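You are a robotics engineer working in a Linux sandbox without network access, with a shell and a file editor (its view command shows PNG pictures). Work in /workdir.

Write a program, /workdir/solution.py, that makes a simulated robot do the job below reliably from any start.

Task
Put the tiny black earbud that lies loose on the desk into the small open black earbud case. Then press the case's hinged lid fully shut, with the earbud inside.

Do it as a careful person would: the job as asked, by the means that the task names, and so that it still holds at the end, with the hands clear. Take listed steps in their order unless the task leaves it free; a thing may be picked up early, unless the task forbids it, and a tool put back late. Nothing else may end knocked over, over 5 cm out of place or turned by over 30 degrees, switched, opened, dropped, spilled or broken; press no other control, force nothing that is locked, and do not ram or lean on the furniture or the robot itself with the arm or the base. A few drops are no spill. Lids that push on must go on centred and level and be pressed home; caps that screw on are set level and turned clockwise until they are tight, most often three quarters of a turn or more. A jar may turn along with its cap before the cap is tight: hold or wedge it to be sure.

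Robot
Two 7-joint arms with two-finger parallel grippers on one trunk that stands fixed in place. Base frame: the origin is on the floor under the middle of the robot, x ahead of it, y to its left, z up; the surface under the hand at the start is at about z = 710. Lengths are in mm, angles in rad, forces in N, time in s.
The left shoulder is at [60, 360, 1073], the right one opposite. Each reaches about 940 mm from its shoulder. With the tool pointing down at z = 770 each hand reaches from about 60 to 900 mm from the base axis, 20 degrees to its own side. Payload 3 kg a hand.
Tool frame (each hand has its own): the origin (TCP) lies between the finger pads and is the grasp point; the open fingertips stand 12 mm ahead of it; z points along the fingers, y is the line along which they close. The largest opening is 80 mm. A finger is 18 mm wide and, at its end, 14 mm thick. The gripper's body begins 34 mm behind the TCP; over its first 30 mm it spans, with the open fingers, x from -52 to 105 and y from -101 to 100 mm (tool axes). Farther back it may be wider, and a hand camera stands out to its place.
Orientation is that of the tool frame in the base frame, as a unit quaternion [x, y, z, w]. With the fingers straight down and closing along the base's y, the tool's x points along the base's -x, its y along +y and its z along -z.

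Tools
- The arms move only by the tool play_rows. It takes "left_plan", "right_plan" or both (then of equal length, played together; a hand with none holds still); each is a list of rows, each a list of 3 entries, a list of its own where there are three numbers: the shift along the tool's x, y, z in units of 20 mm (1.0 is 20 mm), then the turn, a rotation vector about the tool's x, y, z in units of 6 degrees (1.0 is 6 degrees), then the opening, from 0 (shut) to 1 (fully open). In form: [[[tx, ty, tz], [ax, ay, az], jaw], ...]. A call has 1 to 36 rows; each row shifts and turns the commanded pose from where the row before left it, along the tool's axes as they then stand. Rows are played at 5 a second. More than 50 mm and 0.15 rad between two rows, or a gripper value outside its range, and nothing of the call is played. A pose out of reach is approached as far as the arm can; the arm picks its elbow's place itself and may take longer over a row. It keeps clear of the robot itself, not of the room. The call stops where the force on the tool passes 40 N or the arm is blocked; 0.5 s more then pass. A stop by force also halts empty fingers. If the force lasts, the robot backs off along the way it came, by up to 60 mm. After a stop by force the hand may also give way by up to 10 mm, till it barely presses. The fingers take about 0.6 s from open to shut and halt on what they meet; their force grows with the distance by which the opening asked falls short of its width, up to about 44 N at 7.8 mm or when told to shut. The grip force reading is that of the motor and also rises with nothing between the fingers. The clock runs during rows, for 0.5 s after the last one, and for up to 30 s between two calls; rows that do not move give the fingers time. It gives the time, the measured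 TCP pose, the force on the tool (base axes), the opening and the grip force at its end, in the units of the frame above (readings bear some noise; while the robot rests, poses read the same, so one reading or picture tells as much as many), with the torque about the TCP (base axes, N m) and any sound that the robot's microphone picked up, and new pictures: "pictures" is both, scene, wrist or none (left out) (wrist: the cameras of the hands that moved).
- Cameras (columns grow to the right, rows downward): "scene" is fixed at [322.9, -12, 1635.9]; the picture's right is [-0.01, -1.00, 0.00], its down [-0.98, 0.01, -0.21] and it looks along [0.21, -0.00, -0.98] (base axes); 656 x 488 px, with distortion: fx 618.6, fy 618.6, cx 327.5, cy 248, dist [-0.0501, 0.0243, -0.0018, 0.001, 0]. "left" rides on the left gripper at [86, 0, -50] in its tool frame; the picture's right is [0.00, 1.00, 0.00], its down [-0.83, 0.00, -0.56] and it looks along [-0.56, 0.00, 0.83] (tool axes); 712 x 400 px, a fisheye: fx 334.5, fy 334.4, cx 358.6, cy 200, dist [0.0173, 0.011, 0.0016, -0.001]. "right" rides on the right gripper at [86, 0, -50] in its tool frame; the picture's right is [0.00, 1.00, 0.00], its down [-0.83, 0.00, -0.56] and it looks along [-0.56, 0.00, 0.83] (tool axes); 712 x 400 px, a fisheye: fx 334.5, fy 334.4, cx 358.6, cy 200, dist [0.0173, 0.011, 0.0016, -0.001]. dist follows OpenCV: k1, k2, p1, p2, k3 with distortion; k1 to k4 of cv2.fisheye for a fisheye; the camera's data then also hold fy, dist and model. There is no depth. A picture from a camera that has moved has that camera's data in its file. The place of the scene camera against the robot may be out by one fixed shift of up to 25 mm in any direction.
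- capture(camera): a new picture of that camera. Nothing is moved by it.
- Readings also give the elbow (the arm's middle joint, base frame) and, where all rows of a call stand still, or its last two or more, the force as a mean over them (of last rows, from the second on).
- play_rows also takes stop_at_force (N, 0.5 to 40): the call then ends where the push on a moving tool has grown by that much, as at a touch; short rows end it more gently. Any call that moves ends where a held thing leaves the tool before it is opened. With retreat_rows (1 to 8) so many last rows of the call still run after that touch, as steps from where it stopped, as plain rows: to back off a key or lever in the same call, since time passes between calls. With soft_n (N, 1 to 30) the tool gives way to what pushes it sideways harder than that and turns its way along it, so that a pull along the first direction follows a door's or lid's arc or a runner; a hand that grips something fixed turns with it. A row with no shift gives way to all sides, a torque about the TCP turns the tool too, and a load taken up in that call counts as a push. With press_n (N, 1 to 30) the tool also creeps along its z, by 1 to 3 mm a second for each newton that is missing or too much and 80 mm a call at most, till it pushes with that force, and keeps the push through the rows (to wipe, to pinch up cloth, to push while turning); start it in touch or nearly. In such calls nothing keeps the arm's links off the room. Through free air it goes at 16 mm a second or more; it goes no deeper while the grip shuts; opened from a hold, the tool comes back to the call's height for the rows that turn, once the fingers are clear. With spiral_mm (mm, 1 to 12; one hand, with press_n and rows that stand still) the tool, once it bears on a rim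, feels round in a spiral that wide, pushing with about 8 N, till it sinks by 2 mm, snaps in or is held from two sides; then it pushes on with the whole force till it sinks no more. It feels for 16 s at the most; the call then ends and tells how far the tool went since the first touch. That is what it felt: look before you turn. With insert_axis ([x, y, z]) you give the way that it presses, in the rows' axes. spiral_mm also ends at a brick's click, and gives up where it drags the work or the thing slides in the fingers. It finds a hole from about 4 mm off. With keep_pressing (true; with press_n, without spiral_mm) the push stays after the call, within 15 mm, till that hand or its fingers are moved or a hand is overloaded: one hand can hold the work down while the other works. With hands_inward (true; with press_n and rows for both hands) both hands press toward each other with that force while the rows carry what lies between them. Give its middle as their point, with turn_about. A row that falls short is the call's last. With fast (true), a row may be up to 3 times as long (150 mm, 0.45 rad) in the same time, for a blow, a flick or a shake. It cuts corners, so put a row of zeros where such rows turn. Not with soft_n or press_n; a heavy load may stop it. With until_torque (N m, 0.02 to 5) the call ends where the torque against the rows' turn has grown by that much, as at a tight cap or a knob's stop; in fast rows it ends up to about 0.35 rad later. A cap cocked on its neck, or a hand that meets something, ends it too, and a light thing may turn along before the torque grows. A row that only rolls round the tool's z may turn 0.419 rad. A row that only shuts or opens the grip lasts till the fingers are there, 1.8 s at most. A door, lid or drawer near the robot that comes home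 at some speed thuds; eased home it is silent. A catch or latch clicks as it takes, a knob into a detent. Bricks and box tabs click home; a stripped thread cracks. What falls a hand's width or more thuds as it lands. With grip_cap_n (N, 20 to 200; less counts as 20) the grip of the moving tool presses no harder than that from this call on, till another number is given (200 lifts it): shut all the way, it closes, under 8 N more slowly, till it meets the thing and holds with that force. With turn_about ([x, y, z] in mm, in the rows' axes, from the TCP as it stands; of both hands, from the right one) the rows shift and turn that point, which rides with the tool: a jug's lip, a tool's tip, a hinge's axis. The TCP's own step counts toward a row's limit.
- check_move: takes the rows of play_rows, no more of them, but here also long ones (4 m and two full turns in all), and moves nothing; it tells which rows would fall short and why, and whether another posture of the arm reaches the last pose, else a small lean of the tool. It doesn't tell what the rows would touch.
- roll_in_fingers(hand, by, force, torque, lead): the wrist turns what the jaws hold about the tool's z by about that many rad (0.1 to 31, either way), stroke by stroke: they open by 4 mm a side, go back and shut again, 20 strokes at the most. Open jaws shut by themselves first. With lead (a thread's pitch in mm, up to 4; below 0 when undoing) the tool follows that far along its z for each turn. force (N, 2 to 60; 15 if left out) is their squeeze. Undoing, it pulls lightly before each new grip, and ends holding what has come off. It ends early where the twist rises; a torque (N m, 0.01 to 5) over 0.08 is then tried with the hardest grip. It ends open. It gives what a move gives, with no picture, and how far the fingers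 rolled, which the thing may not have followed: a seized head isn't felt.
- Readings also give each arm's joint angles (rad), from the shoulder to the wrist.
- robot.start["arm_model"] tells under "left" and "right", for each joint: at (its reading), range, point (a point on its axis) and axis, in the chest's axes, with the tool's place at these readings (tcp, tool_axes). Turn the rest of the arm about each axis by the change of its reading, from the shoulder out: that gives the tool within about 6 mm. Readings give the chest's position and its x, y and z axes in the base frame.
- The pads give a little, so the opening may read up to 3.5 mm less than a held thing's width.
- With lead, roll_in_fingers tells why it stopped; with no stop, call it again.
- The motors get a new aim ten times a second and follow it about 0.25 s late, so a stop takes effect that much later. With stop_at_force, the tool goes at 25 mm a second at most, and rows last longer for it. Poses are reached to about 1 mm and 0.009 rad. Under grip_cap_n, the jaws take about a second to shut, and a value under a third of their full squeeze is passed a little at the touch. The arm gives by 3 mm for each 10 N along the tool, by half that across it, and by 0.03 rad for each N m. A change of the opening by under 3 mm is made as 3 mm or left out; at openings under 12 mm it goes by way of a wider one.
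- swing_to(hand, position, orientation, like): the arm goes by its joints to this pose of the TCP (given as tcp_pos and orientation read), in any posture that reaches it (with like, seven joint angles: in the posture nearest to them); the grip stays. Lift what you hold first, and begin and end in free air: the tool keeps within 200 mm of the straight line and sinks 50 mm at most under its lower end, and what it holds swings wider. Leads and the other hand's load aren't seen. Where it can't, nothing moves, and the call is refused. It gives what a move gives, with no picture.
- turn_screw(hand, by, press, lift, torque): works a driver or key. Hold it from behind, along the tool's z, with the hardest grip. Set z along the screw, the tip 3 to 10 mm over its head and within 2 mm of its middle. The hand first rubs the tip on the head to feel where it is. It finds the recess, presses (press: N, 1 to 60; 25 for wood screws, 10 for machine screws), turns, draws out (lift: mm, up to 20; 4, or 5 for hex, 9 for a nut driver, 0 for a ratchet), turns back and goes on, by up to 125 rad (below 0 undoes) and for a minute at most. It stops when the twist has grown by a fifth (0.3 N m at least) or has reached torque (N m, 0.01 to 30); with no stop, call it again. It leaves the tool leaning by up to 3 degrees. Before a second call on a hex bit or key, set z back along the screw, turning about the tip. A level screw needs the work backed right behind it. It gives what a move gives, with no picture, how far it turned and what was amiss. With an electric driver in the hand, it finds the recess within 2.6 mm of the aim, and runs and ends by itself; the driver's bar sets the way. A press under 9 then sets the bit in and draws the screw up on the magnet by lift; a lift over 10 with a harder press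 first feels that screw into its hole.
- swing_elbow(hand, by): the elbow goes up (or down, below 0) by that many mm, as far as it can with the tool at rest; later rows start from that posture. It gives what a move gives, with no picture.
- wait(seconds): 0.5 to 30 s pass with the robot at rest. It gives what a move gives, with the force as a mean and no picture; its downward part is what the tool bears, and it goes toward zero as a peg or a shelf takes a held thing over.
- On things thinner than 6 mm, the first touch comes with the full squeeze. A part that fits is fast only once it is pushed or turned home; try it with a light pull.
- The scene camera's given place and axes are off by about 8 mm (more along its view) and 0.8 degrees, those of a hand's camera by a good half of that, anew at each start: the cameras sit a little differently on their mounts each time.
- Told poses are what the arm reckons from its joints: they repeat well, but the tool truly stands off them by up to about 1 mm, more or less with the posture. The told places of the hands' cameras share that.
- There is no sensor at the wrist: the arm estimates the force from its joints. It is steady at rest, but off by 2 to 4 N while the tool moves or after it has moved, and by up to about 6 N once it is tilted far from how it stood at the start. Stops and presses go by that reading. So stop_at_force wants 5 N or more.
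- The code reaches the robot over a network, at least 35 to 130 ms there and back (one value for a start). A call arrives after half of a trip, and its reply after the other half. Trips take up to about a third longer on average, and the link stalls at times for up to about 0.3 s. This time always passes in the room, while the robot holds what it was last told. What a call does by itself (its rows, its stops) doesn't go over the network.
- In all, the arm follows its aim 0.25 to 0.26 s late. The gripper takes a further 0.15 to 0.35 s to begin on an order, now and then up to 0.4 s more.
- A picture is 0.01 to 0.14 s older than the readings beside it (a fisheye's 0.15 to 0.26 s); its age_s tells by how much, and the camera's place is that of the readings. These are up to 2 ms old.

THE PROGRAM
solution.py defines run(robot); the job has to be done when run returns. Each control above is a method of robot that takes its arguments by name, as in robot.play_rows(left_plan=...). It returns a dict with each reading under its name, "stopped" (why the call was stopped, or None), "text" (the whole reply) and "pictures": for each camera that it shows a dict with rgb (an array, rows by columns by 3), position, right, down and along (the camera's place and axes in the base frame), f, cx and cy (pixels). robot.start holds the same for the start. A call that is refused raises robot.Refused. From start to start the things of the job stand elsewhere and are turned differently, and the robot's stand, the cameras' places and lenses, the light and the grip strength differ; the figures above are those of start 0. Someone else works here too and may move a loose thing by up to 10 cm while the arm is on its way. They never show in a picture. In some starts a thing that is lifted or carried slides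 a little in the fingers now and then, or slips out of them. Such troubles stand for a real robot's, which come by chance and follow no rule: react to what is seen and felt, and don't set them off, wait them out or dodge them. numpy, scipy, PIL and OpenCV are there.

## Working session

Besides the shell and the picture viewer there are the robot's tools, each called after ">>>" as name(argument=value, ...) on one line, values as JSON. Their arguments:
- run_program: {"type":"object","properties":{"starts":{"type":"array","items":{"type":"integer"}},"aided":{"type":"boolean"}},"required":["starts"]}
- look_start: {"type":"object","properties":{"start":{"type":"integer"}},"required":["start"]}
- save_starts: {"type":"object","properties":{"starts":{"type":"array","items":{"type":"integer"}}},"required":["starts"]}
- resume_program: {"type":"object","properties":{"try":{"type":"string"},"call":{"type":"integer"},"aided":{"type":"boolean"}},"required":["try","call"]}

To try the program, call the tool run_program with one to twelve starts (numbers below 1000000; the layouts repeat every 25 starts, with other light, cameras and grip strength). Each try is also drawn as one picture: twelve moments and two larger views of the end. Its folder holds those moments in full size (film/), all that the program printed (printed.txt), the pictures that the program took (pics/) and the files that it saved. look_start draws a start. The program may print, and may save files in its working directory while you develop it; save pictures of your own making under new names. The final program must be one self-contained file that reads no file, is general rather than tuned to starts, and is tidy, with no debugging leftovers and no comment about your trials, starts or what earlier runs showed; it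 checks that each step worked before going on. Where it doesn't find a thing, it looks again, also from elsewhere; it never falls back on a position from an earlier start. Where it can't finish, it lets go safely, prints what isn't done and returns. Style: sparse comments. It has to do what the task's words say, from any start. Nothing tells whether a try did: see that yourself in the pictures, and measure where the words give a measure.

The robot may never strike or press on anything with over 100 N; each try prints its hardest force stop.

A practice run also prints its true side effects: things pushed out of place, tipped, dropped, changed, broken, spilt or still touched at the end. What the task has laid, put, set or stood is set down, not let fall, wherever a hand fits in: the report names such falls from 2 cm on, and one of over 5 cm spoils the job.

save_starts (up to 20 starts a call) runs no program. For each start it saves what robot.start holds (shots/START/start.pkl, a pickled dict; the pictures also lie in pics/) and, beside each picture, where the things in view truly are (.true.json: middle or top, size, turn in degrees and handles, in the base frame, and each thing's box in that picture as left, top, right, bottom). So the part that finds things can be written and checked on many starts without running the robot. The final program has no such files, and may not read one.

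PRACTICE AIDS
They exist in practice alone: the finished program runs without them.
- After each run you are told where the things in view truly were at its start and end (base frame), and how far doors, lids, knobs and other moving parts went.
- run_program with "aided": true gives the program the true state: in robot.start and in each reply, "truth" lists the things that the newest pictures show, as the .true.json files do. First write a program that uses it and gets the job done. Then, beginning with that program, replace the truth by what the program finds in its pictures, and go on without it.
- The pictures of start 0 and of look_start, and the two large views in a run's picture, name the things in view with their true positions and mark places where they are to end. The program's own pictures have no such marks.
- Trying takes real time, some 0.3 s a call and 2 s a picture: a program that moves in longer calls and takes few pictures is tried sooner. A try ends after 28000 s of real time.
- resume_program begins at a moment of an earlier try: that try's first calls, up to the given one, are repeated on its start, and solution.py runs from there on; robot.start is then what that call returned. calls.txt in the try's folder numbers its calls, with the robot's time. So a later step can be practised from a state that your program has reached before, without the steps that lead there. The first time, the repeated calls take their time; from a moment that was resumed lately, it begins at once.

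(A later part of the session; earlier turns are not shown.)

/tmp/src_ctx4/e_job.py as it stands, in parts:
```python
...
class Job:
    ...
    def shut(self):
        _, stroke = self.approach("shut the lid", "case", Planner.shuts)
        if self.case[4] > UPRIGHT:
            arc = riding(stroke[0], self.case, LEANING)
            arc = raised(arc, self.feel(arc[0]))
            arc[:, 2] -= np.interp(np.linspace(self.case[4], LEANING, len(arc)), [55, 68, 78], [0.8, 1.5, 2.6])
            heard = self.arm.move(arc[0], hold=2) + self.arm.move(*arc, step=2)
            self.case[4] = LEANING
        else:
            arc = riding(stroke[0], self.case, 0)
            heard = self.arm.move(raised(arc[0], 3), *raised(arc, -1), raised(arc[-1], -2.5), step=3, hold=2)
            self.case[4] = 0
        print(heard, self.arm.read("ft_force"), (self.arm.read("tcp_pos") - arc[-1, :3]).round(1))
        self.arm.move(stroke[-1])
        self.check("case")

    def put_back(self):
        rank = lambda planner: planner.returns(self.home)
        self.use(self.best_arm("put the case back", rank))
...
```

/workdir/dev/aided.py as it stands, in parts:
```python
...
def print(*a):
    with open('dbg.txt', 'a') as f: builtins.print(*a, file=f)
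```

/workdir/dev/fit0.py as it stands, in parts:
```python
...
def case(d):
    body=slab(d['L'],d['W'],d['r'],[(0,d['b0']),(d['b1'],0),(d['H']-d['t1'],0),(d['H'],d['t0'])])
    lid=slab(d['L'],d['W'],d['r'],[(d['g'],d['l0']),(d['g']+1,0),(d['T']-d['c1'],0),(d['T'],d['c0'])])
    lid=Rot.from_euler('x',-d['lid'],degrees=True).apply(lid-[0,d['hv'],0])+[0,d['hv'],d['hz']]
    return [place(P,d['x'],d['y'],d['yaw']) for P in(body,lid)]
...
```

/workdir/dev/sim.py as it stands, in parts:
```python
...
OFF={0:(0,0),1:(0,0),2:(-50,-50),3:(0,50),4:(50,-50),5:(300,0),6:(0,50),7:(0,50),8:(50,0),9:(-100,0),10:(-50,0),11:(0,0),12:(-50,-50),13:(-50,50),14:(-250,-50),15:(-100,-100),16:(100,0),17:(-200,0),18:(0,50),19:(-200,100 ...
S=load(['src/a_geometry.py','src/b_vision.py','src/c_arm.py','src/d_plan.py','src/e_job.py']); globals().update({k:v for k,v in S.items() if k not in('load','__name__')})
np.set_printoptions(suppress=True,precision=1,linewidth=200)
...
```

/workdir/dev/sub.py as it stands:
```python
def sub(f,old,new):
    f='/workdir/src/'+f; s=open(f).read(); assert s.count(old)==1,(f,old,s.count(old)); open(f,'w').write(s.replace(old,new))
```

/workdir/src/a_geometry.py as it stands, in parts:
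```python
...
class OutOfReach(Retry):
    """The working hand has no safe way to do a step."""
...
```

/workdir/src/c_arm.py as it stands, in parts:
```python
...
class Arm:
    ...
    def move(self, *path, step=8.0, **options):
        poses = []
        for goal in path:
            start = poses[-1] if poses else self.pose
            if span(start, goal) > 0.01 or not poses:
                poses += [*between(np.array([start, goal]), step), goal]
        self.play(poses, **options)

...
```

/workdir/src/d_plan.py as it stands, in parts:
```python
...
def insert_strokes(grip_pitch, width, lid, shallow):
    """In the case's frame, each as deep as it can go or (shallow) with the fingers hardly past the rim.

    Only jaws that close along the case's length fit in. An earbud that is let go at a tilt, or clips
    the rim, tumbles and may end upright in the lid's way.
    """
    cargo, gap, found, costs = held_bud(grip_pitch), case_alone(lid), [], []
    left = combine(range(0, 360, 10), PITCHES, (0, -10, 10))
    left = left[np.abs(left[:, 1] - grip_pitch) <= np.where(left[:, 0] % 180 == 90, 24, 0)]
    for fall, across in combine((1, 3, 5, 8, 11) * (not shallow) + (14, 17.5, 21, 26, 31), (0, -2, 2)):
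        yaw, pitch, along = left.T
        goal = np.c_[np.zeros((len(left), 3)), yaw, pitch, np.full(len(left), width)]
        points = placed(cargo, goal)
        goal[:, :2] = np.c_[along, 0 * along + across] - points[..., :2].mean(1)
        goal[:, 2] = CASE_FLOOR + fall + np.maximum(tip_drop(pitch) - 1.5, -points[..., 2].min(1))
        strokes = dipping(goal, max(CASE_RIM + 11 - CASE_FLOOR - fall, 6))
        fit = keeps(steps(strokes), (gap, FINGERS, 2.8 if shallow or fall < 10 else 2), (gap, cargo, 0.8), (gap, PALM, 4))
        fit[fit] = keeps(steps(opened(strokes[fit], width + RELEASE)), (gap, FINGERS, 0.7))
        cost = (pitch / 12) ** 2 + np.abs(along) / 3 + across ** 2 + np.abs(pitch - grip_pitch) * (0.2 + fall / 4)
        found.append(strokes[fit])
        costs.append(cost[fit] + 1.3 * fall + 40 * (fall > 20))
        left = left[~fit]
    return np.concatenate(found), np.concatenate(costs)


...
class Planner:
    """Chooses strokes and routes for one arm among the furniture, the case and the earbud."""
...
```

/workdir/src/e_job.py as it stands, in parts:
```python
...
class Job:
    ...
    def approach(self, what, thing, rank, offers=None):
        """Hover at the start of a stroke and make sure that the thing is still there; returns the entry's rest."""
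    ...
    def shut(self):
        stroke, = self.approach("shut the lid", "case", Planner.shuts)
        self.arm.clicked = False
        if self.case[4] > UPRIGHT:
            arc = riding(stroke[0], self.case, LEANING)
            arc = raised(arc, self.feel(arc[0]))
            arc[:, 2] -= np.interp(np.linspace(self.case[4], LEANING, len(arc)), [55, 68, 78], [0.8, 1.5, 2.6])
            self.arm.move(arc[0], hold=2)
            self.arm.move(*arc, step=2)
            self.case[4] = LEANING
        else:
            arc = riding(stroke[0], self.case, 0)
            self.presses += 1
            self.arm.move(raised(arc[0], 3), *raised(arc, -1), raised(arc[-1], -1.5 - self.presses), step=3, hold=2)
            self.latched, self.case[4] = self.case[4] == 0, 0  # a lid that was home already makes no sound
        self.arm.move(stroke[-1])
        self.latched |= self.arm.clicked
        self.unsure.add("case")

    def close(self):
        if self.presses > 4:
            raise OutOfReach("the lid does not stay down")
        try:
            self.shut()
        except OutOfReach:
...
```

>>> run_program(starts=[24,49,124,224,424,624], aided=true)

```text
start 24: the program ran to its end; ended at 306 s after 157 calls; force stops 0; side effects: earbud is still touched; picture: runs/062_start24/film.png
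truly, at the start (base frame, mm): earbud middle [576.0, -40.0, 716.0], turned -55.0 degrees; earbud case middle [505.0, -117.0, 720.0], turned -12.0 degrees; earbud case lid middle [511.0, -90.0, 747.0], turned to 100.0 degrees (shut 0.0, open 100.0); microphone forearm middle [656.0, 190.0, 884.0], turned to -0.0 degrees (shut -40.0, open 60.0); microphone mute button middle [571.0, 90.0, 893.0], slid to -0.0 (shut 0.0, open 2.0); microphone middle [564.0, 74.0, 860.0], turned to -0.0 degrees (shut -10.0, open 45.0); microphone arm middle [585.0, 196.0, 813.0], turned to 0.0 degrees (shut -50.0, open 15.0); left ctrl key middle [556.0, -346.0, 729.0], slid to -0.0 (shut 0.0, open 3.0); sys key middle [556.0, -370.0, 729.0], slid to -0.0 (shut 0.0, open 3.0); steel tumbler middle [761.0, -44.0, 796.0], turned -90.0 degrees; left shift key middle [575.0, -355.0, 730.0], slid to -0.0 (shut 0.0, open 3.0); left alt key middle [556.0, -393.0, 729.0], slid to -0.0 (shut 0.0, open 3.0); caps key middle [594.0, -351.0, 731.0], slid to -0.0 (shut 0.0, open 3.0); z key middle [575.0, -386.0, 730.0], slid to -0.0 (shut 0.0, open 3.0); headset middle [650.0, 335.0, 801.0], turned -90.0 degrees; a key middle [594.0, -377.0, 731.0], slid to -0.0 (shut 0.0, open 3.0)
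truly, at the end (base frame, mm): earbud middle [532.0, -118.0, 723.0], turned -20.0 degrees; earbud case middle [535.0, -122.0, 720.0], turned 1.0 degrees; earbud case lid middle [535.0, -94.0, 747.0], turned to 100.0 degrees (shut 0.0, open 100.0); left ctrl key middle [556.0, -346.0, 729.0], slid to -0.0 (shut 0.0, open 3.0); microphone middle [564.0, 74.0, 860.0], turned to -0.0 degrees (shut -10.0, open 45.0); caps key middle [594.0, -351.0, 731.0], slid to -0.0 (shut 0.0, open 3.0); left shift key middle [575.0, -356.0, 730.0], slid to -0.0 (shut 0.0, open 3.0); tab key middle [613.0, -348.0, 732.0], slid to -0.0 (shut 0.0, open 3.0); tick key middle [632.0, -344.0, 733.0], slid to -0.0 (shut 0.0, open 3.0); steel tumbler middle [761.0, -44.0, 796.0], turned -90.0 degrees; sys key middle [556.0, -370.0, 729.0], slid to -0.0 (shut 0.0, open 3.0); esc key middle [651.0, -344.0, 734.0], slid to -0.0 (shut 0.0, open 3.0); one key middle [632.0, -363.0, 733.0], slid to -0.0 (shut 0.0, open 3.0); a key middle [594.0, -377.0, 731.0], slid to -0.0 (shut 0.0, open 3.0); q key middle [613.0, -372.0, 732.0], slid to -0.0 (shut 0.0, open 3.0); z key middle [575.0, -386.0, 730.0], slid to -0.0 (shut 0.0, open 3.0)
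truly, parts that move: earbud case lid turns from 0 (shut) to 100 (open) degrees: 100 at the start, 100 to 100 on the way, 100 at the end; microphone forearm turns from -40 (shut) to 60 (open) degrees: -0 at the start, -0 to -0 on the way, -0 at the end; microphone mute button slides from 0 (shut) to 2 (open) mm: -0 at the start, -0 to -0 on the way, -0 at the end; microphone turns from -10 (shut) to 45 (open) degrees: -0 at the start, -0 to -0 on the way, -0 at the end; microphone arm turns from -50 (shut) to 15 (open) degrees: 0 at the start, 0 to 0 on the way, 0 at the end; left ctrl key slides from 0 (shut) to 3 (open) mm: -0 at the start, -0 to -0 on the way, -0 at the end; sys key slides from 0 (shut) to 3 (open) mm: -0 at the start, -0 to -0 on the way, -0 at the end; left shift key slides from 0 (shut) to 3 (open) mm: -0 at the start, -0 to -0 on the way, -0 at the end

start 49: the program ran to its end; ended at 219 s after 107 calls; force stops 0; side effects: earbud is still touched; picture: runs/062_start49/film.png
truly, at the start (base frame, mm): earbud middle [576.0, -40.0, 716.0], turned -55.0 degrees; earbud case middle [505.0, -117.0, 720.0], turned -12.0 degrees; earbud case lid middle [511.0, -90.0, 747.0], turned to 100.0 degrees (shut 0.0, open 100.0); microphone mute button middle [571.0, 90.0, 893.0], slid to -0.0 (shut 0.0, open 2.0); microphone middle [564.0, 74.0, 860.0], turned to -0.0 degrees (shut -10.0, open 45.0); left alt key middle [556.0, -393.0, 729.0], slid to -0.0 (shut 0.0, open 3.0); c key middle [575.0, -424.0, 730.0], slid to -0.0 (shut 0.0, open 3.0); x key middle [575.0, -405.0, 730.0], slid to -0.0 (shut 0.0, open 3.0); v key middle [575.0, -443.0, 730.0], slid to -0.0 (shut 0.0, open 3.0); space key middle [556.0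, -465.0, 729.0], slid to -0.0 (shut 0.0, open 3.0); z key middle [575.0, -386.0, 730.0], slid to -0.0 (shut 0.0, open 3.0); sys key middle [556.0, -370.0, 729.0], slid to -0.0 (shut 0.0, open 3.0); d key middle [594.0, -415.0, 731.0], slid to -0.0 (shut 0.0, open 3.0); b key middle [575.0, -462.0, 730.0], slid to -0.0 (shut 0.0, open 3.0); f key middle [594.0, -434.0, 731.0], slid to -0.0 (shut 0.0, open 3.0); s key middle [594.0, -396.0, 731.0], slid to -0.0 (shut 0.0, open 3.0)
truly, at the end (base frame, mm): earbud middle [506.0, -111.0, 720.0], turned -102.0 degrees; earbud case middle [509.0, -115.0, 720.0], turned -13.0 degrees; earbud case lid middle [515.0, -88.0, 747.0], turned to 100.0 degrees (shut 0.0, open 100.0); microphone middle [564.0, 74.0, 860.0], turned to -0.0 degrees (shut -10.0, open 45.0); left ctrl key middle [556.0, -346.0, 729.0], slid to -0.0 (shut 0.0, open 3.0); left shift key middle [575.0, -355.0, 730.0], slid to -0.0 (shut 0.0, open 3.0); caps key middle [594.0, -351.0, 731.0], slid to -0.0 (shut 0.0, open 3.0); tab key middle [613.0, -348.0, 732.0], slid to -0.0 (shut 0.0, open 3.0); sys key middle [556.0, -370.0, 729.0], slid to -0.0 (shut 0.0, open 3.0); tick key middle [632.0, -344.0, 733.0], slid to -0.0 (shut 0.0, open 3.0); microphone mute button middle [571.0, 90.0, 893.0], slid to -0.0 (shut 0.0, open 2.0); steel tumbler middle [761.0, -44.0, 796.0], turned -90.0 degrees; esc key middle [651.0, -344.0, 734.0], slid to -0.0 (shut 0.0, open 3.0); a key middle [594.0, -377.0, 731.0], slid to -0.0 (shut 0.0, open 3.0); one key middle [632.0, -363.0, 733.0], slid to -0.0 (shut 0.0, open 3.0); q key middle [613.0, -372.0, 732.0], slid to -0.0 (shut 0.0, open 3.0)
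truly, parts that move: earbud case lid turns from 0 (shut) to 100 (open) degrees: 100 at the start, 100 to 100 on the way, 100 at the end; microphone mute button slides from 0 (shut) to 2 (open) mm: -0 at the start, -0 to -0 on the way, -0 at the end; microphone turns from -10 (shut) to 45 (open) degrees: -0 at the start, -0 to -0 on the way, -0 at the end; left alt key slides from 0 (shut) to 3 (open) mm: -0 at the start, -0 to -0 on the way, -0 at the end; c key slides from 0 (shut) to 3 (open) mm: -0 at the start, -0 to -0 on the way, -0 at the end; x key slides from 0 (shut) to 3 (open) mm: -0 at the start, -0 to -0 on the way, -0 at the end; v key slides from 0 (shut) to 3 (open) mm: -0 at the start, -0 to -0 on the way, -0 at the end; space key slides from 0 (shut) to 3 (open) mm: -0 at the start, -0 to -0 on the way, -0 at the end

start 124: the program ran to its end; ended at 155 s after 79 calls; force stops 1, the hardest at 40 N; side effects: none; picture: runs/062_start124/film.png
truly, at the start (base frame, mm): earbud middle [576.0, -40.0, 716.0], turned -55.0 degrees; earbud case middle [505.0, -117.0, 720.0], turned -12.0 degrees; earbud case lid middle [511.0, -90.0, 747.0], turned to 100.0 degrees (shut 0.0, open 100.0); microphone mute button middle [571.0, 91.0, 893.0], slid to -0.0 (shut 0.0, open 2.0); microphone middle [564.0, 74.0, 860.0], turned to -0.0 degrees (shut -10.0, open 45.0); microphone forearm middle [656.0, 190.0, 884.0], turned to -0.0 degrees (shut -40.0, open 60.0); microphone arm middle [585.0, 196.0, 813.0], turned to 0.0 degrees (shut -50.0, open 15.0); sys key middle [556.0, -370.0, 729.0], slid to -0.0 (shut 0.0, open 3.0); left ctrl key middle [556.0, -346.0, 729.0], slid to -0.0 (shut 0.0, open 3.0); left alt key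 middle [556.0, -393.0, 729.0], slid to -0.0 (shut 0.0, open 3.0); left shift key middle [575.0, -355.0, 730.0], slid to -0.0 (shut 0.0, open 3.0); z key middle [575.0, -386.0, 730.0], slid to -0.0 (shut 0.0, open 3.0); x key middle [575.0, -405.0, 730.0], slid to -0.0 (shut 0.0, open 3.0); a key middle [594.0, -377.0, 731.0], slid to -0.0 (shut 0.0, open 3.0); caps key middle [594.0, -351.0, 731.0], slid to -0.0 (shut 0.0, open 3.0); c key middle [575.0, -424.0, 730.0], slid to -0.0 (shut 0.0, open 3.0)
truly, at the end (base frame, mm): earbud middle [505.0, -119.0, 720.0], turned -12.0 degrees; earbud case middle [505.0, -117.0, 720.0], turned -12.0 degrees; earbud case lid middle [511.0, -90.0, 747.0], turned to 100.0 degrees (shut 0.0, open 100.0); left ctrl key middle [556.0, -346.0, 729.0], slid to -0.0 (shut 0.0, open 3.0); microphone middle [564.0, 74.0, 860.0], turned to -0.0 degrees (shut -10.0, open 45.0); left shift key middle [575.0, -355.0, 730.0], slid to -0.0 (shut 0.0, open 3.0); caps key middle [594.0, -351.0, 731.0], slid to -0.0 (shut 0.0, open 3.0); tab key middle [613.0, -348.0, 732.0], slid to -0.0 (shut 0.0, open 3.0); sys key middle [556.0, -370.0, 729.0], slid to -0.0 (shut 0.0, open 3.0); tick key middle [632.0, -343.0, 733.0], slid to -0.0 (shut 0.0, open 3.0); esc key middle [651.0, -343.0, 734.0], slid to -0.0 (shut 0.0, open 3.0); a key middle [594.0, -377.0, 731.0], slid to -0.0 (shut 0.0, open 3.0); steel tumbler middle [761.0, -44.0, 796.0], turned -90.0 degrees; one key middle [632.0, -362.0, 733.0], slid to -0.0 (shut 0.0, open 3.0); q key middle [613.0, -372.0, 732.0], slid to -0.0 (shut 0.0, open 3.0); microphone mute button middle [571.0, 91.0, 893.0], slid to -0.0 (shut 0.0, open 2.0)
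truly, parts that move: earbud case lid turns from 0 (shut) to 100 (open) degrees: 100 at the start, 100 to 100 on the way, 100 at the end; microphone mute button slides from 0 (shut) to 2 (open) mm: -0 at the start, -0 to -0 on the way, -0 at the end; microphone turns from -10 (shut) to 45 (open) degrees: -0 at the start, -0 to -0 on the way, -0 at the end; microphone forearm turns from -40 (shut) to 60 (open) degrees: -0 at the start, -0 to -0 on the way, -0 at the end; microphone arm turns from -50 (shut) to 15 (open) degrees: 0 at the start, 0 to 0 on the way, 0 at the end; sys key slides from 0 (shut) to 3 (open) mm: -0 at the start, -0 to -0 on the way, -0 at the end; left ctrl key slides from 0 (shut) to 3 (open) mm: -0 at the start, -0 to -0 on the way, -0 at the end; left alt key slides from 0 (shut) to 3 (open) mm: -0 at the start, -0 to -0 on the way, -0 at the end

start 224: the program ran to its end; ended at 308 s after 167 calls; force stops 1, the hardest at 40 N; side effects: earbud case is still touched; picture: runs/062_start224/film.png
truly, at the start (base frame, mm): earbud middle [576.0, -40.0, 716.0], turned -55.0 degrees; earbud case middle [505.0, -117.0, 720.0], turned -12.0 degrees; earbud case lid middle [511.0, -90.0, 747.0], turned to 100.0 degrees (shut 0.0, open 100.0); microphone mute button middle [571.0, 90.0, 893.0], slid to -0.0 (shut 0.0, open 2.0); microphone middle [564.0, 74.0, 860.0], turned to -0.0 degrees (shut -10.0, open 45.0); microphone forearm middle [656.0, 190.0, 884.0], turned to -0.0 degrees (shut -40.0, open 60.0); microphone arm middle [585.0, 196.0, 813.0], turned to 0.0 degrees (shut -50.0, open 15.0); left ctrl key middle [556.0, -346.0, 729.0], slid to -0.0 (shut 0.0, open 3.0); sys key middle [556.0, -370.0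, 729.0], slid to -0.0 (shut 0.0, open 3.0); left shift key middle [575.0, -355.0, 730.0], slid to -0.0 (shut 0.0, open 3.0); caps key middle [594.0, -351.0, 731.0], slid to -0.0 (shut 0.0, open 3.0); left alt key middle [556.0, -393.0, 729.0], slid to -0.0 (shut 0.0, open 3.0); z key middle [575.0, -386.0, 730.0], slid to -0.0 (shut 0.0, open 3.0); tab key middle [613.0, -348.0, 732.0], slid to -0.0 (shut 0.0, open 3.0); a key middle [594.0, -377.0, 731.0], slid to -0.0 (shut 0.0, open 3.0); x key middle [575.0, -405.0, 730.0], slid to -0.0 (shut 0.0, open 3.0)
truly, at the end (base frame, mm): earbud middle [523.0, -119.0, 723.0], turned -101.0 degrees; earbud case middle [522.0, -118.0, 720.0], turned -10.0 degrees; earbud case lid middle [526.0, -91.0, 747.0], turned to 100.0 degrees (shut 0.0, open 100.0); left ctrl key middle [556.0, -346.0, 729.0], slid to -0.0 (shut 0.0, open 3.0); microphone middle [564.0, 74.0, 860.0], turned to -0.0 degrees (shut -10.0, open 45.0); left shift key middle [575.0, -355.0, 730.0], slid to -0.0 (shut 0.0, open 3.0); caps key middle [594.0, -351.0, 731.0], slid to -0.0 (shut 0.0, open 3.0); tab key middle [613.0, -348.0, 732.0], slid to -0.0 (shut 0.0, open 3.0); tick key middle [632.0, -344.0, 733.0], slid to -0.0 (shut 0.0, open 3.0); sys key middle [556.0, -370.0, 729.0], slid to -0.0 (shut 0.0, open 3.0); esc key middle [651.0, -344.0, 734.0], slid to -0.0 (shut 0.0, open 3.0); steel tumbler middle [761.0, -44.0, 796.0], turned -90.0 degrees; one key middle [632.0, -363.0, 733.0], slid to -0.0 (shut 0.0, open 3.0); a key middle [594.0, -377.0, 731.0], slid to -0.0 (shut 0.0, open 3.0); q key middle [613.0, -372.0, 732.0], slid to -0.0 (shut 0.0, open 3.0); z key middle [575.0, -386.0, 730.0], slid to -0.0 (shut 0.0, open 3.0)
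truly, parts that move: earbud case lid turns from 0 (shut) to 100 (open) degrees: 100 at the start, 100 to 100 on the way, 100 at the end; microphone mute button slides from 0 (shut) to 2 (open) mm: -0 at the start, -0 to -0 on the way, -0 at the end; microphone turns from -10 (shut) to 45 (open) degrees: -0 at the start, -0 to -0 on the way, -0 at the end; microphone forearm turns from -40 (shut) to 60 (open) degrees: -0 at the start, -0 to -0 on the way, -0 at the end; microphone arm turns from -50 (shut) to 15 (open) degrees: 0 at the start, 0 to 0 on the way, 0 at the end; left ctrl key slides from 0 (shut) to 3 (open) mm: -0 at the start, -0 to -0 on the way, -0 at the end; sys key slides from 0 (shut) to 3 (open) mm: -0 at the start, -0 to -0 on the way, -0 at the end; left shift key slides from 0 (shut) to 3 (open) mm: -0 at the start, -0 to -0 on the way, -0 at the end

start 424: the program ran to its end; ended at 251 s after 126 calls; force stops 1, the hardest at 40 N; side effects: earbud case is still touched; picture: runs/062_start424/film.png
truly, at the start (base frame, mm): earbud middle [576.0, -40.0, 716.0], turned -55.0 degrees; earbud case middle [505.0, -117.0, 720.0], turned -12.0 degrees; earbud case lid middle [511.0, -90.0, 747.0], turned to 100.0 degrees (shut 0.0, open 100.0); microphone mute button middle [571.0, 90.0, 893.0], slid to -0.0 (shut 0.0, open 2.0); microphone middle [564.0, 74.0, 860.0], turned to -0.0 degrees (shut -10.0, open 45.0); microphone forearm middle [656.0, 190.0, 884.0], turned to -0.0 degrees (shut -40.0, open 60.0); microphone arm middle [585.0, 196.0, 813.0], turned to 0.0 degrees (shut -50.0, open 15.0); left ctrl key middle [556.0, -346.0, 729.0], slid to -0.0 (shut 0.0, open 3.0); left shift key middle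 [575.0, -355.0, 730.0], slid to -0.0 (shut 0.0, open 3.0); sys key middle [556.0, -370.0, 729.0], slid to -0.0 (shut 0.0, open 3.0); caps key middle [594.0, -351.0, 731.0], slid to -0.0 (shut 0.0, open 3.0); tab key middle [613.0, -348.0, 732.0], slid to -0.0 (shut 0.0, open 3.0); a key middle [594.0, -377.0, 731.0], slid to -0.0 (shut 0.0, open 3.0); z key middle [575.0, -386.0, 730.0], slid to -0.0 (shut 0.0, open 3.0); left alt key middle [556.0, -393.0, 729.0], slid to -0.0 (shut 0.0, open 3.0); q key middle [613.0, -372.0, 732.0], slid to -0.0 (shut 0.0, open 3.0)
truly, at the end (base frame, mm): earbud middle [509.0, -116.0, 720.0], turned -13.0 degrees; earbud case middle [510.0, -117.0, 720.0], turned -13.0 degrees; earbud case lid middle [516.0, -90.0, 747.0], turned to 100.0 degrees (shut 0.0, open 100.0); left ctrl key middle [556.0, -346.0, 729.0], slid to -0.0 (shut 0.0, open 3.0); microphone middle [564.0, 74.0, 860.0], turned to -0.0 degrees (shut -10.0, open 45.0); left shift key middle [575.0, -356.0, 730.0], slid to -0.0 (shut 0.0, open 3.0); caps key middle [594.0, -351.0, 731.0], slid to -0.0 (shut 0.0, open 3.0); tab key middle [613.0, -348.0, 732.0], slid to -0.0 (shut 0.0, open 3.0); sys key middle [556.0, -370.0, 729.0], slid to -0.0 (shut 0.0, open 3.0); tick key middle [632.0, -344.0, 733.0], slid to -0.0 (shut 0.0, open 3.0); esc key middle [651.0, -344.0, 734.0], slid to -0.0 (shut 0.0, open 3.0); steel tumbler middle [761.0, -44.0, 796.0], turned -90.0 degrees; microphone mute button middle [571.0, 90.0, 893.0], slid to -0.0 (shut 0.0, open 2.0); a key middle [594.0, -377.0, 731.0], slid to -0.0 (shut 0.0, open 3.0); one key middle [632.0, -363.0, 733.0], slid to -0.0 (shut 0.0, open 3.0); q key middle [613.0, -372.0, 732.0], slid to -0.0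 (shut 0.0, open 3.0)
truly, parts that move: earbud case lid turns from 0 (shut) to 100 (open) degrees: 100 at the start, 100 to 100 on the way, 100 at the end; microphone mute button slides from 0 (shut) to 2 (open) mm: -0 at the start, -0 to -0 on the way, -0 at the end; microphone turns from -10 (shut) to 45 (open) degrees: -0 at the start, -0 to -0 on the way, -0 at the end; microphone forearm turns from -40 (shut) to 60 (open) degrees: -0 at the start, -0 to -0 on the way, -0 at the end; microphone arm turns from -50 (shut) to 15 (open) degrees: 0 at the start, 0 to 0 on the way, 0 at the end; left ctrl key slides from 0 (shut) to 3 (open) mm: -0 at the start, -0 to -0 on the way, -0 at the end; left shift key slides from 0 (shut) to 3 (open) mm: -0 at the start, -0 to -0 on the way, -0 at the end; sys key slides from 0 (shut) to 3 (open) mm: -0 at the start, -0 to -0 on the way, -0 at the end

start 624: the program ran to its end; ended at 234 s after 118 calls; force stops 1, the hardest at 40 N; side effects: none; picture: runs/062_start624/film.png
truly, at the start (base frame, mm): earbud middle [576.0, -40.0, 716.0], turned -55.0 degrees; earbud case middle [505.0, -117.0, 720.0], turned -12.0 degrees; earbud case lid middle [511.0, -90.0, 747.0], turned to 100.0 degrees (shut 0.0, open 100.0); microphone mute button middle [571.0, 90.0, 893.0], slid to -0.0 (shut 0.0, open 2.0); microphone middle [564.0, 74.0, 860.0], turned to -0.0 degrees (shut -10.0, open 45.0); microphone forearm middle [656.0, 190.0, 884.0], turned to -0.0 degrees (shut -40.0, open 60.0); microphone arm middle [585.0, 196.0, 813.0], turned to 0.0 degrees (shut -50.0, open 15.0); sys key middle [556.0, -370.0, 729.0], slid to -0.0 (shut 0.0, open 3.0); left alt key middle [556.0, -393.0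, 729.0], slid to -0.0 (shut 0.0, open 3.0); left ctrl key middle [556.0, -346.0, 729.0], slid to -0.0 (shut 0.0, open 3.0); z key middle [575.0, -386.0, 730.0], slid to -0.0 (shut 0.0, open 3.0); left shift key middle [575.0, -355.0, 730.0], slid to -0.0 (shut 0.0, open 3.0); x key middle [575.0, -405.0, 730.0], slid to -0.0 (shut 0.0, open 3.0); a key middle [594.0, -377.0, 731.0], slid to -0.0 (shut 0.0, open 3.0); c key middle [575.0, -424.0, 730.0], slid to -0.0 (shut 0.0, open 3.0); caps key middle [594.0, -351.0, 731.0], slid to -0.0 (shut 0.0, open 3.0)
truly, at the end (base frame, mm): earbud middle [516.0, -120.0, 723.0], turned -86.0 degrees; earbud case middle [516.0, -117.0, 720.0], turned -12.0 degrees; earbud case lid middle [521.0, -91.0, 747.0], turned to 100.0 degrees (shut 0.0, open 100.0); left ctrl key middle [556.0, -346.0, 729.0], slid to -0.0 (shut 0.0, open 3.0); microphone middle [564.0, 74.0, 860.0], turned to -0.0 degrees (shut -10.0, open 45.0); left shift key middle [575.0, -356.0, 730.0], slid to -0.0 (shut 0.0, open 3.0); caps key middle [594.0, -351.0, 731.0], slid to -0.0 (shut 0.0, open 3.0); tab key middle [613.0, -348.0, 732.0], slid to -0.0 (shut 0.0, open 3.0); tick key middle [632.0, -344.0, 733.0], slid to -0.0 (shut 0.0, open 3.0); sys key middle [556.0, -370.0, 729.0], slid to -0.0 (shut 0.0, open 3.0); esc key middle [651.0, -344.0, 734.0], slid to -0.0 (shut 0.0, open 3.0); steel tumbler middle [761.0, -44.0, 796.0], turned -90.0 degrees; a key middle [594.0, -377.0, 731.0], slid to -0.0 (shut 0.0, open 3.0); one key middle [632.0, -363.0, 733.0], slid to -0.0 (shut 0.0, open 3.0); q key middle [613.0, -372.0, 732.0], slid to -0.0 (shut 0.0, open 3.0); microphone mute button middle [571.0, 90.0, 893.0], slid to -0.0 (shut 0.0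, open 2.0)
truly, parts that move: earbud case lid turns from 0 (shut) to 100 (open) degrees: 100 at the start, 100 to 100 on the way, 100 at the end; microphone mute button slides from 0 (shut) to 2 (open) mm: -0 at the start, -0 to -0 on the way, -0 at the end; microphone turns from -10 (shut) to 45 (open) degrees: -0 at the start, -0 to -0 on the way, -0 at the end; microphone forearm turns from -40 (shut) to 60 (open) degrees: -0 at the start, -0 to -0 on the way, -0 at the end; microphone arm turns from -50 (shut) to 15 (open) degrees: 0 at the start, 0 to 0 on the way, 0 at the end; sys key slides from 0 (shut) to 3 (open) mm: -0 at the start, -0 to -0 on the way, -0 at the end; left alt key slides from 0 (shut) to 3 (open) mm: -0 at the start, -0 to -0 on the way, -0 at the end; left ctrl key slides from 0 (shut) to 3 (open) mm: -0 at the start, -0 to -0 on the way, -0 at the end
```

```bash
cd /workdir; for f in runs/062_*/dbg.txt; do echo $f; cut -c1-90 $f; done
```

```text
runs/062_start124/dbg.txt
wide 1 (np.float64(-6.0), 22)
T 0 w 21.8 pre 12 p 0 at -0.1 5.1 yaw -16.0 tilt 0 z 720.0 714.0 726.0
T 1 w 17.4 pre 12.0 p -6 at 0.1 4.1 yaw 0.0 tilt 0 z 720.0 714.0 726.0
T 2 w 17.4 pre 12.0 p 0 at 1.5 2.4 yaw -1.0 tilt 0 z 720.0 714.0 726.0
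T 3 w 17.4 pre 12.0 p 6 at -1.7 -1.4 yaw -5.0 tilt 0 z 720.0 714.0 726.0
T 4 w 17.6 pre 12.0 p 3 at -0.4 2.0 yaw -9.0 tilt 0 z 720.0 714.0 726.0
T 5 w 17.4 pre 12.0 p 0 at -5.1 -0.1 yaw 12.0 tilt 0 z 720.0 714.0 726.0
   dragged [-1.  -0.2] 12.0 0 [714.0, 726.0] [ 505. -117.  710.  -12.]
T 6 w 17.6 pre 12.0 p 0 at -0.1 -4.1 yaw -1.0 tilt 0 z 720.0 714.0 726.0
T 7 w 17.4 pre 12.0 p 6 at -6.2 -4.4 yaw 4.0 tilt 0 z 720.0 714.0 726.0
   dragged [-0.1 -4.1] 4.0 0 [714.0, 726.0] [ 505. -117.  710.  -12.]
T 8 w 17.6 pre 12.0 p 0 at 0.6 2.2 yaw -9.0 tilt 0 z 720.0 714.0 726.0
T 9 w 17.6 pre 12.0 p 6 at 0.4 -2.0 yaw 4.0 tilt 0 z 720.0 714.0 726.0
END 9 Retry('the arm stopped: stopped in row 1 (right hand): the force on the tool passed 
time 188.7059919834137
runs/062_start224/dbg.txt
wide 1 (np.float64(-6.0), 22)
T 0 w 21.8 pre 12 p -3 at 3.8 -3.3 yaw -16.0 tilt 0 z 720.0 714.0 726.0
T 1 w 17.4 pre 12.0 p 0 at -0.2 1.0 yaw -10.0 tilt 0 z 720.0 714.0 726.0
T 2 w 17.4 pre 12.0 p -3 at -3.7 -1.8 yaw -47.0 tilt 0 z 720.0 714.0 726.0
   dragged [-1.7 -1.4] -47.0 0 [714.0, 726.0] [ 505. -117.  710.  -12.]
T 3 w 22.2 pre 12.0 p 0 at -0.2 1.0 yaw -57.0 tilt 0 z 720.0 714.0 726.0
T 4 w 21.5 pre 12.0 p -6 at 5.7 2.2 yaw 5.0 tilt 90 z 721.0 714.0 729.0
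   dragged [-0.4  2. ] 5.0 90 [714.0, 729.0] [ 505. -117.  710.  -12.]
T 5 w 17.4 pre 15.0 p 0 at -7.7 2.5 yaw -29.0 tilt 90 z 723.0 714.0 732.0
   dragged [0.6 2.2] -90.0 90 [714.0, 732.0] [ 505. -117.  710.  -12.]
T 6 w 17.0 pre 18.0 p -6 at -6.3 0.7 yaw -7.0 tilt 180 z 720.0 714.0 726.0
   dragged [-0.2  1. ] -7.0 180 [714.0, 726.0] [ 505. -117.  710.  -12.]
T 7 w 17.4 pre 12.0 p -3 at 5.5 3.2 yaw -5.0 tilt 180 z 720.0 714.0 726.0
   dragged [0.6 2.2] -5.0 180 [714.0, 726.0] [ 505. -117.  710.  -12.]
T 8 w 17.4 pre 12.0 p 6 at 5.0 5.2 yaw 88.0 tilt 90 z 723.0 714.0 732.0
T 9 w 11.5 pre 18.0 p 0 at 1.3 3.4 yaw 88.0 tilt 90 z 723.0 714.0 732.0
T 10 w 11.5 pre 18.0 p 0 at 0.8 1.2 yaw 36.0 tilt 90 z 723.0 714.0 732.0
T 11 w 11.5 pre 18.0 p 0 at 0.2 -1.0 yaw -55.0 tilt 90 z 723.0 714.0 732.0
T 12 w 11.5 pre 18.0 p -3 at 1.7 1.4 yaw 89.0 tilt 90 z 723.0 714.0 732.0
T 13 w 11.5 pre 18.0 p 3 at 0.6 2.2 yaw 84.0 tilt 90 z 723.0 714.0 732.0
T 14 w 11.5 pre 18.0 p 0 at -1.7 -1.4 yaw -89.0 tilt 90 z 723.0 714.0 732.0
T 15 w 11.5 pre 18.0 p -3 at -5.7 -2.2 yaw 51.0 tilt 90 z 723.0 714.0 732.0
   dragged [-1.7 -1.4] -89.0 90 [714.0, 732.0] [ 512. -117.  710.  -12.]
T 16 w 11.5 pre 18.0 p 0 at -6.4 -3.4 yaw -87.0 tilt 90 z 723.0 714.0 732.0
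T 17 w 11.8 pre 18.0 p 3 at -2.8 3.5 yaw -89.0 tilt 90 z 723.0 714.0 732.0
T 18 w 11.5 pre 18.0 p 6 at 1.9 5.5 yaw -50.0 tilt 90 z 723.0 714.0 732.0
T 19 w 11.5 pre 18.0 p 0 at 1.4 -1.7 yaw -90.0 tilt 90 z 723.0 714.0 732.0
T 20 w 11.5 pre 18.0 p -3 at -2.6 -2.5 yaw -89.0 tilt 90 z 723.0 714.0 732.0
T 21 w 11.5 pre 18.0 p 0 at 0.2 -1.0 yaw -90.0 tilt 90 z 723.0 714.0 732.0
END 21 Retry('the arm stopped: stopped in row 1 (right hand): the force on the tool passed
time 401.0748825073242
runs/062_start24/dbg.txt
wide 0 (np.float64(-6.0), 15)
T 0 w 14.6 pre 12 p 6 at 0.8 1.2 yaw -90.0 tilt 0 z 720.0 714.0 726.0
T 1 w 14.6 pre 12.0 p 3 at -0.4 -3.1 yaw 74.0 tilt 0 z 720.0 714.0 726.0
T 2 w 14.6 pre 12.0 p -3 at -1.7 -1.4 yaw -89.0 tilt 0 z 720.0 714.0 726.0
T 3 w 14.6 pre 12.0 p 0 at -5.9 3.9 yaw 88.0 tilt 0 z 720.0 714.0 726.0
T 4 w 14.6 pre 12.0 p -3 at 3.7 1.8 yaw 83.0 tilt 0 z 720.0 714.0 726.0
T 5 w 14.6 pre 12.0 p -6 at 0.1 4.1 yaw -89.0 tilt 90 z 723.0 714.0 732.0
T 6 w 14.6 pre 18.0 p -3 at 4.1 5.0 yaw 88.0 tilt 90 z 723.0 714.0 732.0
T 7 w 14.6 pre 18.0 p 0 at 0.5 7.3 yaw -90.0 tilt 90 z 723.0 714.0 732.0
T 8 w 14.6 pre 18.0 p 0 at 2.0 0.4 yaw 87.0 tilt 90 z 723.0 714.0 732.0
T 9 w 14.6 pre 18.0 p -3 at 0.8 -3.9 yaw 89.0 tilt 90 z 723.0 714.0 732.0
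T 10 w 14.6 pre 18.0 p 0 at 1.7 1.4 yaw 44.0 tilt 90 z 723.0 714.0 732.0
T 11 w 14.6 pre 18.0 p 3 at 2.0 0.4 yaw 16.0 tilt 90 z 723.0 714.0 732.0
T 12 w 14.7 pre 18.0 p 0 at 1.4 -1.7 yaw 88.0 tilt 90 z 723.0 714.0 732.0
T 13 w 14.8 pre 18.0 p 0 at 0.8 1.2 yaw -90.0 tilt 90 z 723.0 714.0 732.0
T 14 w 17.2 pre 18.0 p 3 at -1.6 2.7 yaw 88.0 tilt 90 z 723.0 714.0 732.0
T 15 w 17.9 pre 18.0 p 0 at 1.2 -0.8 yaw 89.0 tilt 90 z 723.0 714.0 732.0
T 16 w 18.6 pre 18.0 p -6 at 2.2 -0.6 yaw 79.0 tilt 90 z 723.0 714.0 732.0
T 17 w 18.5 pre 18.0 p -3 at -0.1 5.1 yaw -90.0 tilt 90 z 723.0 714.0 732.0
T 18 w 14.7 pre 18.0 p 0 at -2.3 1.7 yaw -89.0 tilt 90 z 723.0 714.0 732.0
T 19 w 14.6 pre 18.0 p 0 at -4.7 4.3 yaw -89.0 tilt 90 z 723.0 714.0 732.0
T 20 w 14.7 pre 18.0 p 6 at -3.8 5.5 yaw -89.0 tilt 90 z 723.0 714.0 732.0
T 21 w 11.7 pre 18.0 p -6 at -5.1 3.9 yaw -89.0 tilt 90 z 723.0 714.0 732.0
T 22 w 11.7 pre 18.0 p 3 at -3.0 1.9 yaw -89.0 tilt 90 z 723.0 714.0 732.0
T 23 w 11.8 pre 18.0 p -6 at -1.9 4.0 yaw -89.0 tilt 90 z 723.0 714.0 732.0
time 392.86597084999084
runs/062_start424/dbg.txt
wide 1 (np.float64(-6.0), 22)
T 0 w 17.3 pre 12 p 3 at -1.1 -4.3 yaw 12.0 tilt 0 z 720.0 714.0 726.0
T 1 w 17.3 pre 12.0 p 0 at -1.0 -0.2 yaw -10.0 tilt 0 z 720.0 714.0 726.0
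T 2 w 17.3 pre 12.0 p 3 at -0.2 1.0 yaw 9.0 tilt 0 z 720.0 714.0 726.0
T 3 w 17.3 pre 12.0 p 3 at -0.8 3.9 yaw 0.0 tilt 0 z 720.0 714.0 726.0
T 4 w 17.3 pre 12.0 p -3 at -0.8 -1.2 yaw -14.0 tilt 0 z 720.0 714.0 726.0
T 5 w 17.3 pre 12.0 p -6 at 1.1 4.3 yaw 0.0 tilt 0 z 720.0 714.0 726.0
T 6 w 17.3 pre 12.0 p -6 at -0.1 5.1 yaw 0.0 tilt 0 z 720.0 714.0 726.0
T 7 w 17.3 pre 12.0 p 6 at -4.1 -5.0 yaw 13.0 tilt 0 z 720.0 714.0 726.0
   dragged [ 0.1 -5.1] 13.0 0 [714.0, 726.0] [ 505. -117.  710.  -12.]
T 8 w 17.3 pre 12.0 p 0 at -2.2 0.6 yaw 10.0 tilt 0 z 720.0 714.0 726.0
T 9 w 17.3 pre 12.0 p -6 at -4.0 4.3 yaw -8.0 tilt 50 z 724.0 714.0 733.0
T 10 w 17.3 pre 19.0 p 0 at -0.7 -6.3 yaw -10.0 tilt 90 z 721.0 714.0 729.0
T 11 w 17.3 pre 15.0 p -6 at -2.6 7.6 yaw 3.0 tilt 90 z 721.0 714.0 729.0
T 12 w 17.3 pre 15.0 p 3 at -1.2 0.7 yaw 3.0 tilt 90 z 721.0 714.0 729.0
T 13 w 17.7 pre 15.0 p -6 at -2.7 -1.7 yaw -9.0 tilt 90 z 721.0 714.0 729.0
T 14 w 17.7 pre 15.0 p -6 at -3.1 8.5 yaw 2.0 tilt 90 z 721.0 714.0 729.0
T 15 w 17.7 pre 15.0 p 0 at 0.0 0.0 yaw 10.0 tilt 90 z 721.0 714.0 729.0
T 16 w 17.7 pre 15.0 p 6 at -5.8 -1.3 yaw -9.0 tilt 180 z 720.0 714.0 726.0
   dragged [-1.5 -2.4] -10.0 180 [714.0, 726.0] [ 509. -117.  710.  -13.]
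T 17 w 17.3 pre 12.0 p 0 at -1.2 0.7 yaw 0.0 tilt 180 z 720.0 714.0 726.0
END 17 Retry('the arm stopped: stopped in row 8 (right hand): the force on the tool passed
time 325.7813341617584
runs/062_start49/dbg.txt
wide 0 (np.float64(-6.0), 14)
T 0 w 14.4 pre 12 p -3 at 0.9 5.3 yaw 86.0 tilt 0 z 720.0 714.0 726.0
T 1 w 14.4 pre 12.0 p -3 at -0.2 1.0 yaw 63.0 tilt 0 z 720.0 714.0 726.0
T 2 w 14.4 pre 12.0 p 0 at -1.1 -4.3 yaw 80.0 tilt 0 z 720.0 714.0 726.0
T 3 w 14.4 pre 12.0 p -3 at -1.1 -4.3 yaw -86.0 tilt 0 z 720.0 714.0 726.0
T 4 w 14.4 pre 12.0 p -6 at 0.2 4.1 yaw -83.0 tilt 0 z 720.0 714.0 726.0
T 5 w 14.4 pre 12.0 p -6 at 0.0 0.0 yaw 89.0 tilt 0 z 720.0 714.0 726.0
T 6 w 14.4 pre 12.0 p -3 at 3.1 -0.4 yaw -80.0 tilt 0 z 720.0 714.0 726.0
T 7 w 14.4 pre 12.0 p 0 at 0.0 0.0 yaw 80.0 tilt 0 z 720.0 714.0 726.0
T 8 w 14.4 pre 12.0 p -3 at -0.8 3.9 yaw -90.0 tilt 0 z 720.0 714.0 726.0
T 9 w 14.4 pre 12.0 p 0 at -0.0 -5.1 yaw -80.0 tilt 0 z 720.0 714.0 726.0
T 10 w 14.4 pre 12.0 p 0 at 0.4 -2.0 yaw -88.0 tilt 0 z 720.0 714.0 726.0
T 11 w 14.4 pre 12.0 p 3 at 0.4 -2.0 yaw -84.0 tilt 0 z 720.0 714.0 726.0
T 12 w 14.4 pre 12.0 p 0 at 0.0 0.0 yaw 80.0 tilt 0 z 720.0 714.0 726.0
T 13 w 14.4 pre 12.0 p -6 at -1.4 1.7 yaw -74.0 tilt 0 z 720.0 714.0 726.0
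T 14 w 14.4 pre 12.0 p -3 at 4.4 3.1 yaw -66.0 tilt 0 z 720.0 714.0 726.0
   dragged [0.3 3.1] -66.0 0 [714.0, 726.0] [ 504. -115.  710.  -13.]
END 14 Retry('the arm stopped: stopped in row 2 (right hand): the held thing left the tool
time 246.3002803325653
runs/062_start624/dbg.txt
wide 0 (np.float64(-6.0), 14)
T 0 w 14.3 pre 12 p -6 at -3.4 1.3 yaw 84.0 tilt 0 z 720.0 714.0 726.0
T 1 w 14.3 pre 12.0 p 6 at 1.4 -1.7 yaw 70.0 tilt 0 z 720.0 714.0 726.0
T 2 w 14.3 pre 12.0 p 6 at 1.0 0.2 yaw 89.0 tilt 0 z 720.0 714.0 726.0
T 3 w 14.6 pre 12.0 p -3 at -5.1 -0.1 yaw 64.0 tilt 0 z 720.0 714.0 726.0
   dragged [-1.  -0.2] 64.0 0 [714.0, 726.0] [ 505. -117.  710.  -12.]
T 4 w 20.3 pre 12.0 p -3 at 3.9 0.8 yaw -84.0 tilt 0 z 720.0 714.0 726.0
T 5 w 14.3 pre 12.0 p 0 at 0.2 -1.0 yaw 80.0 tilt 0 z 720.0 714.0 726.0
T 6 w 14.6 pre 12.0 p 0 at 1.1 4.3 yaw 80.0 tilt 0 z 720.0 714.0 726.0
T 7 w 14.3 pre 12.0 p -6 at 0.2 -1.0 yaw -86.0 tilt 0 z 720.0 714.0 726.0
T 8 w 14.3 pre 12.0 p 0 at 0.2 -1.0 yaw -80.0 tilt 0 z 720.0 714.0 726.0
T 9 w 14.6 pre 12.0 p -6 at -3.9 -0.9 yaw -80.0 tilt 0 z 720.0 714.0 726.0
T 10 w 14.6 pre 12.0 p 6 at 0.7 1.2 yaw -80.0 tilt 0 z 720.0 714.0 726.0
T 11 w 14.3 pre 12.0 p -3 at -0.9 3.9 yaw -90.0 tilt 90 z 723.0 714.0 732.0
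T 12 w 14.8 pre 18.0 p -3 at -0.2 5.1 yaw -90.0 tilt 90 z 723.0 714.0 732.0
T 13 w 16.1 pre 18.0 p -6 at 3.1 -0.3 yaw 89.0 tilt 90 z 723.0 714.0 732.0
T 14 w 14.6 pre 18.0 p 0 at -2.4 1.5 yaw -90.0 tilt 90 z 723.0 714.0 732.0
T 15 w 14.8 pre 18.0 p 0 at -0.2 1.0 yaw -90.0 tilt 90 z 723.0 714.0 732.0
T 16 w 14.6 pre 18.0 p 3 at 1.6 -2.7 yaw -90.0 tilt 90 z 723.0 714.0 732.0
END 16 Retry('the arm stopped: stopped in row 8 (right hand): the force on the tool passed
time 294.9464039802551
```

```bash
cd /workdir; python - <<'E'
import glob,collections
C=collections.defaultdict(lambda:[0,0])
for f in glob.glob('runs/06[12]_*/dbg.txt'):
    for l in open(f):
        w=l.split()
        if w[0]!='T': continue
        pre=float(w[w.index('pre')+1]) if 'pre' in w else 12
        if pre>13: continue
        p=abs(int(w[w.index('p')+1])); top=float(w[-1].strip('[],'))
        C[p][0]+=1; C[p][1]+=top>730.5
print(dict(C))
E
cd dev; python - <<'E'
from sub import sub
sub('d_plan.py', "np.abs(pitch - grip_pitch) * (0.2 + fall / 4)", "np.abs(pitch - grip_pitch) * (0.2 + fall ** 2 / 16)")
sub('e_job.py', '''        stroke, = self.approach("shut the lid", "case", Planner.shuts)
        self.arm.clicked = False
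''', '''        stroke, = self.approach("shut the lid", "case", Planner.shuts)
        self.arm.clicked = self.latched
''')
sub('e_job.py', '''            self.latched, self.case[4] = self.case[4] == 0, 0  # a lid that was home already makes no sound
        self.arm.move(stroke[-1])
        self.latched |= self.arm.clicked
        self.unsure.add("case")

    def close(self):
        if self.presses > 4:
            raise OutOfReach("the lid does not stay down")
        try:
''', '''            self.case[4] = 0
        self.arm.move(stroke[-1])
        self.unsure.add("case")

    def close(self):
        try:
''')
E
grep -n "latched\|clicked" ../src/*.py
```

```text
{6: [22, 4], 3: [21, 1], 0: [19, 0]}
../src/b_vision.py:278:def find_case(views, room, last, latched):
../src/b_vision.py:281:    turns, lid, places = combine(range(0, 360, 15), [] if latched else [LID_OPEN]), LID_OPEN, []
../src/b_vision.py:284:        turns = np.vstack([turns, combine(last[3] + np.arange(-75, 76, 15), [0] if latched else range(0, 101, 20))])
../src/c_arm.py:14:        self.calibrated = self.squeezing = self.clicked = False
../src/c_arm.py:21:        self.clicked |= any(line.startswith("heard") and "click" in line for line in reply["text"].splitlines())
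../src/e_job.py:17:        self.stowed = self.latched = self.cramped = self.ill_held = self.shallow = self.shaken = False
../src/e_job.py:118:            case = find_case(views, self.room, self.case, self.latched)
../src/e_job.py:277:        self.arm.clicked = self.latched
../src/e_job.py:330:                 (not self.latched or self.case[4] > AJAR, "the lid is not shut", self.close),
```

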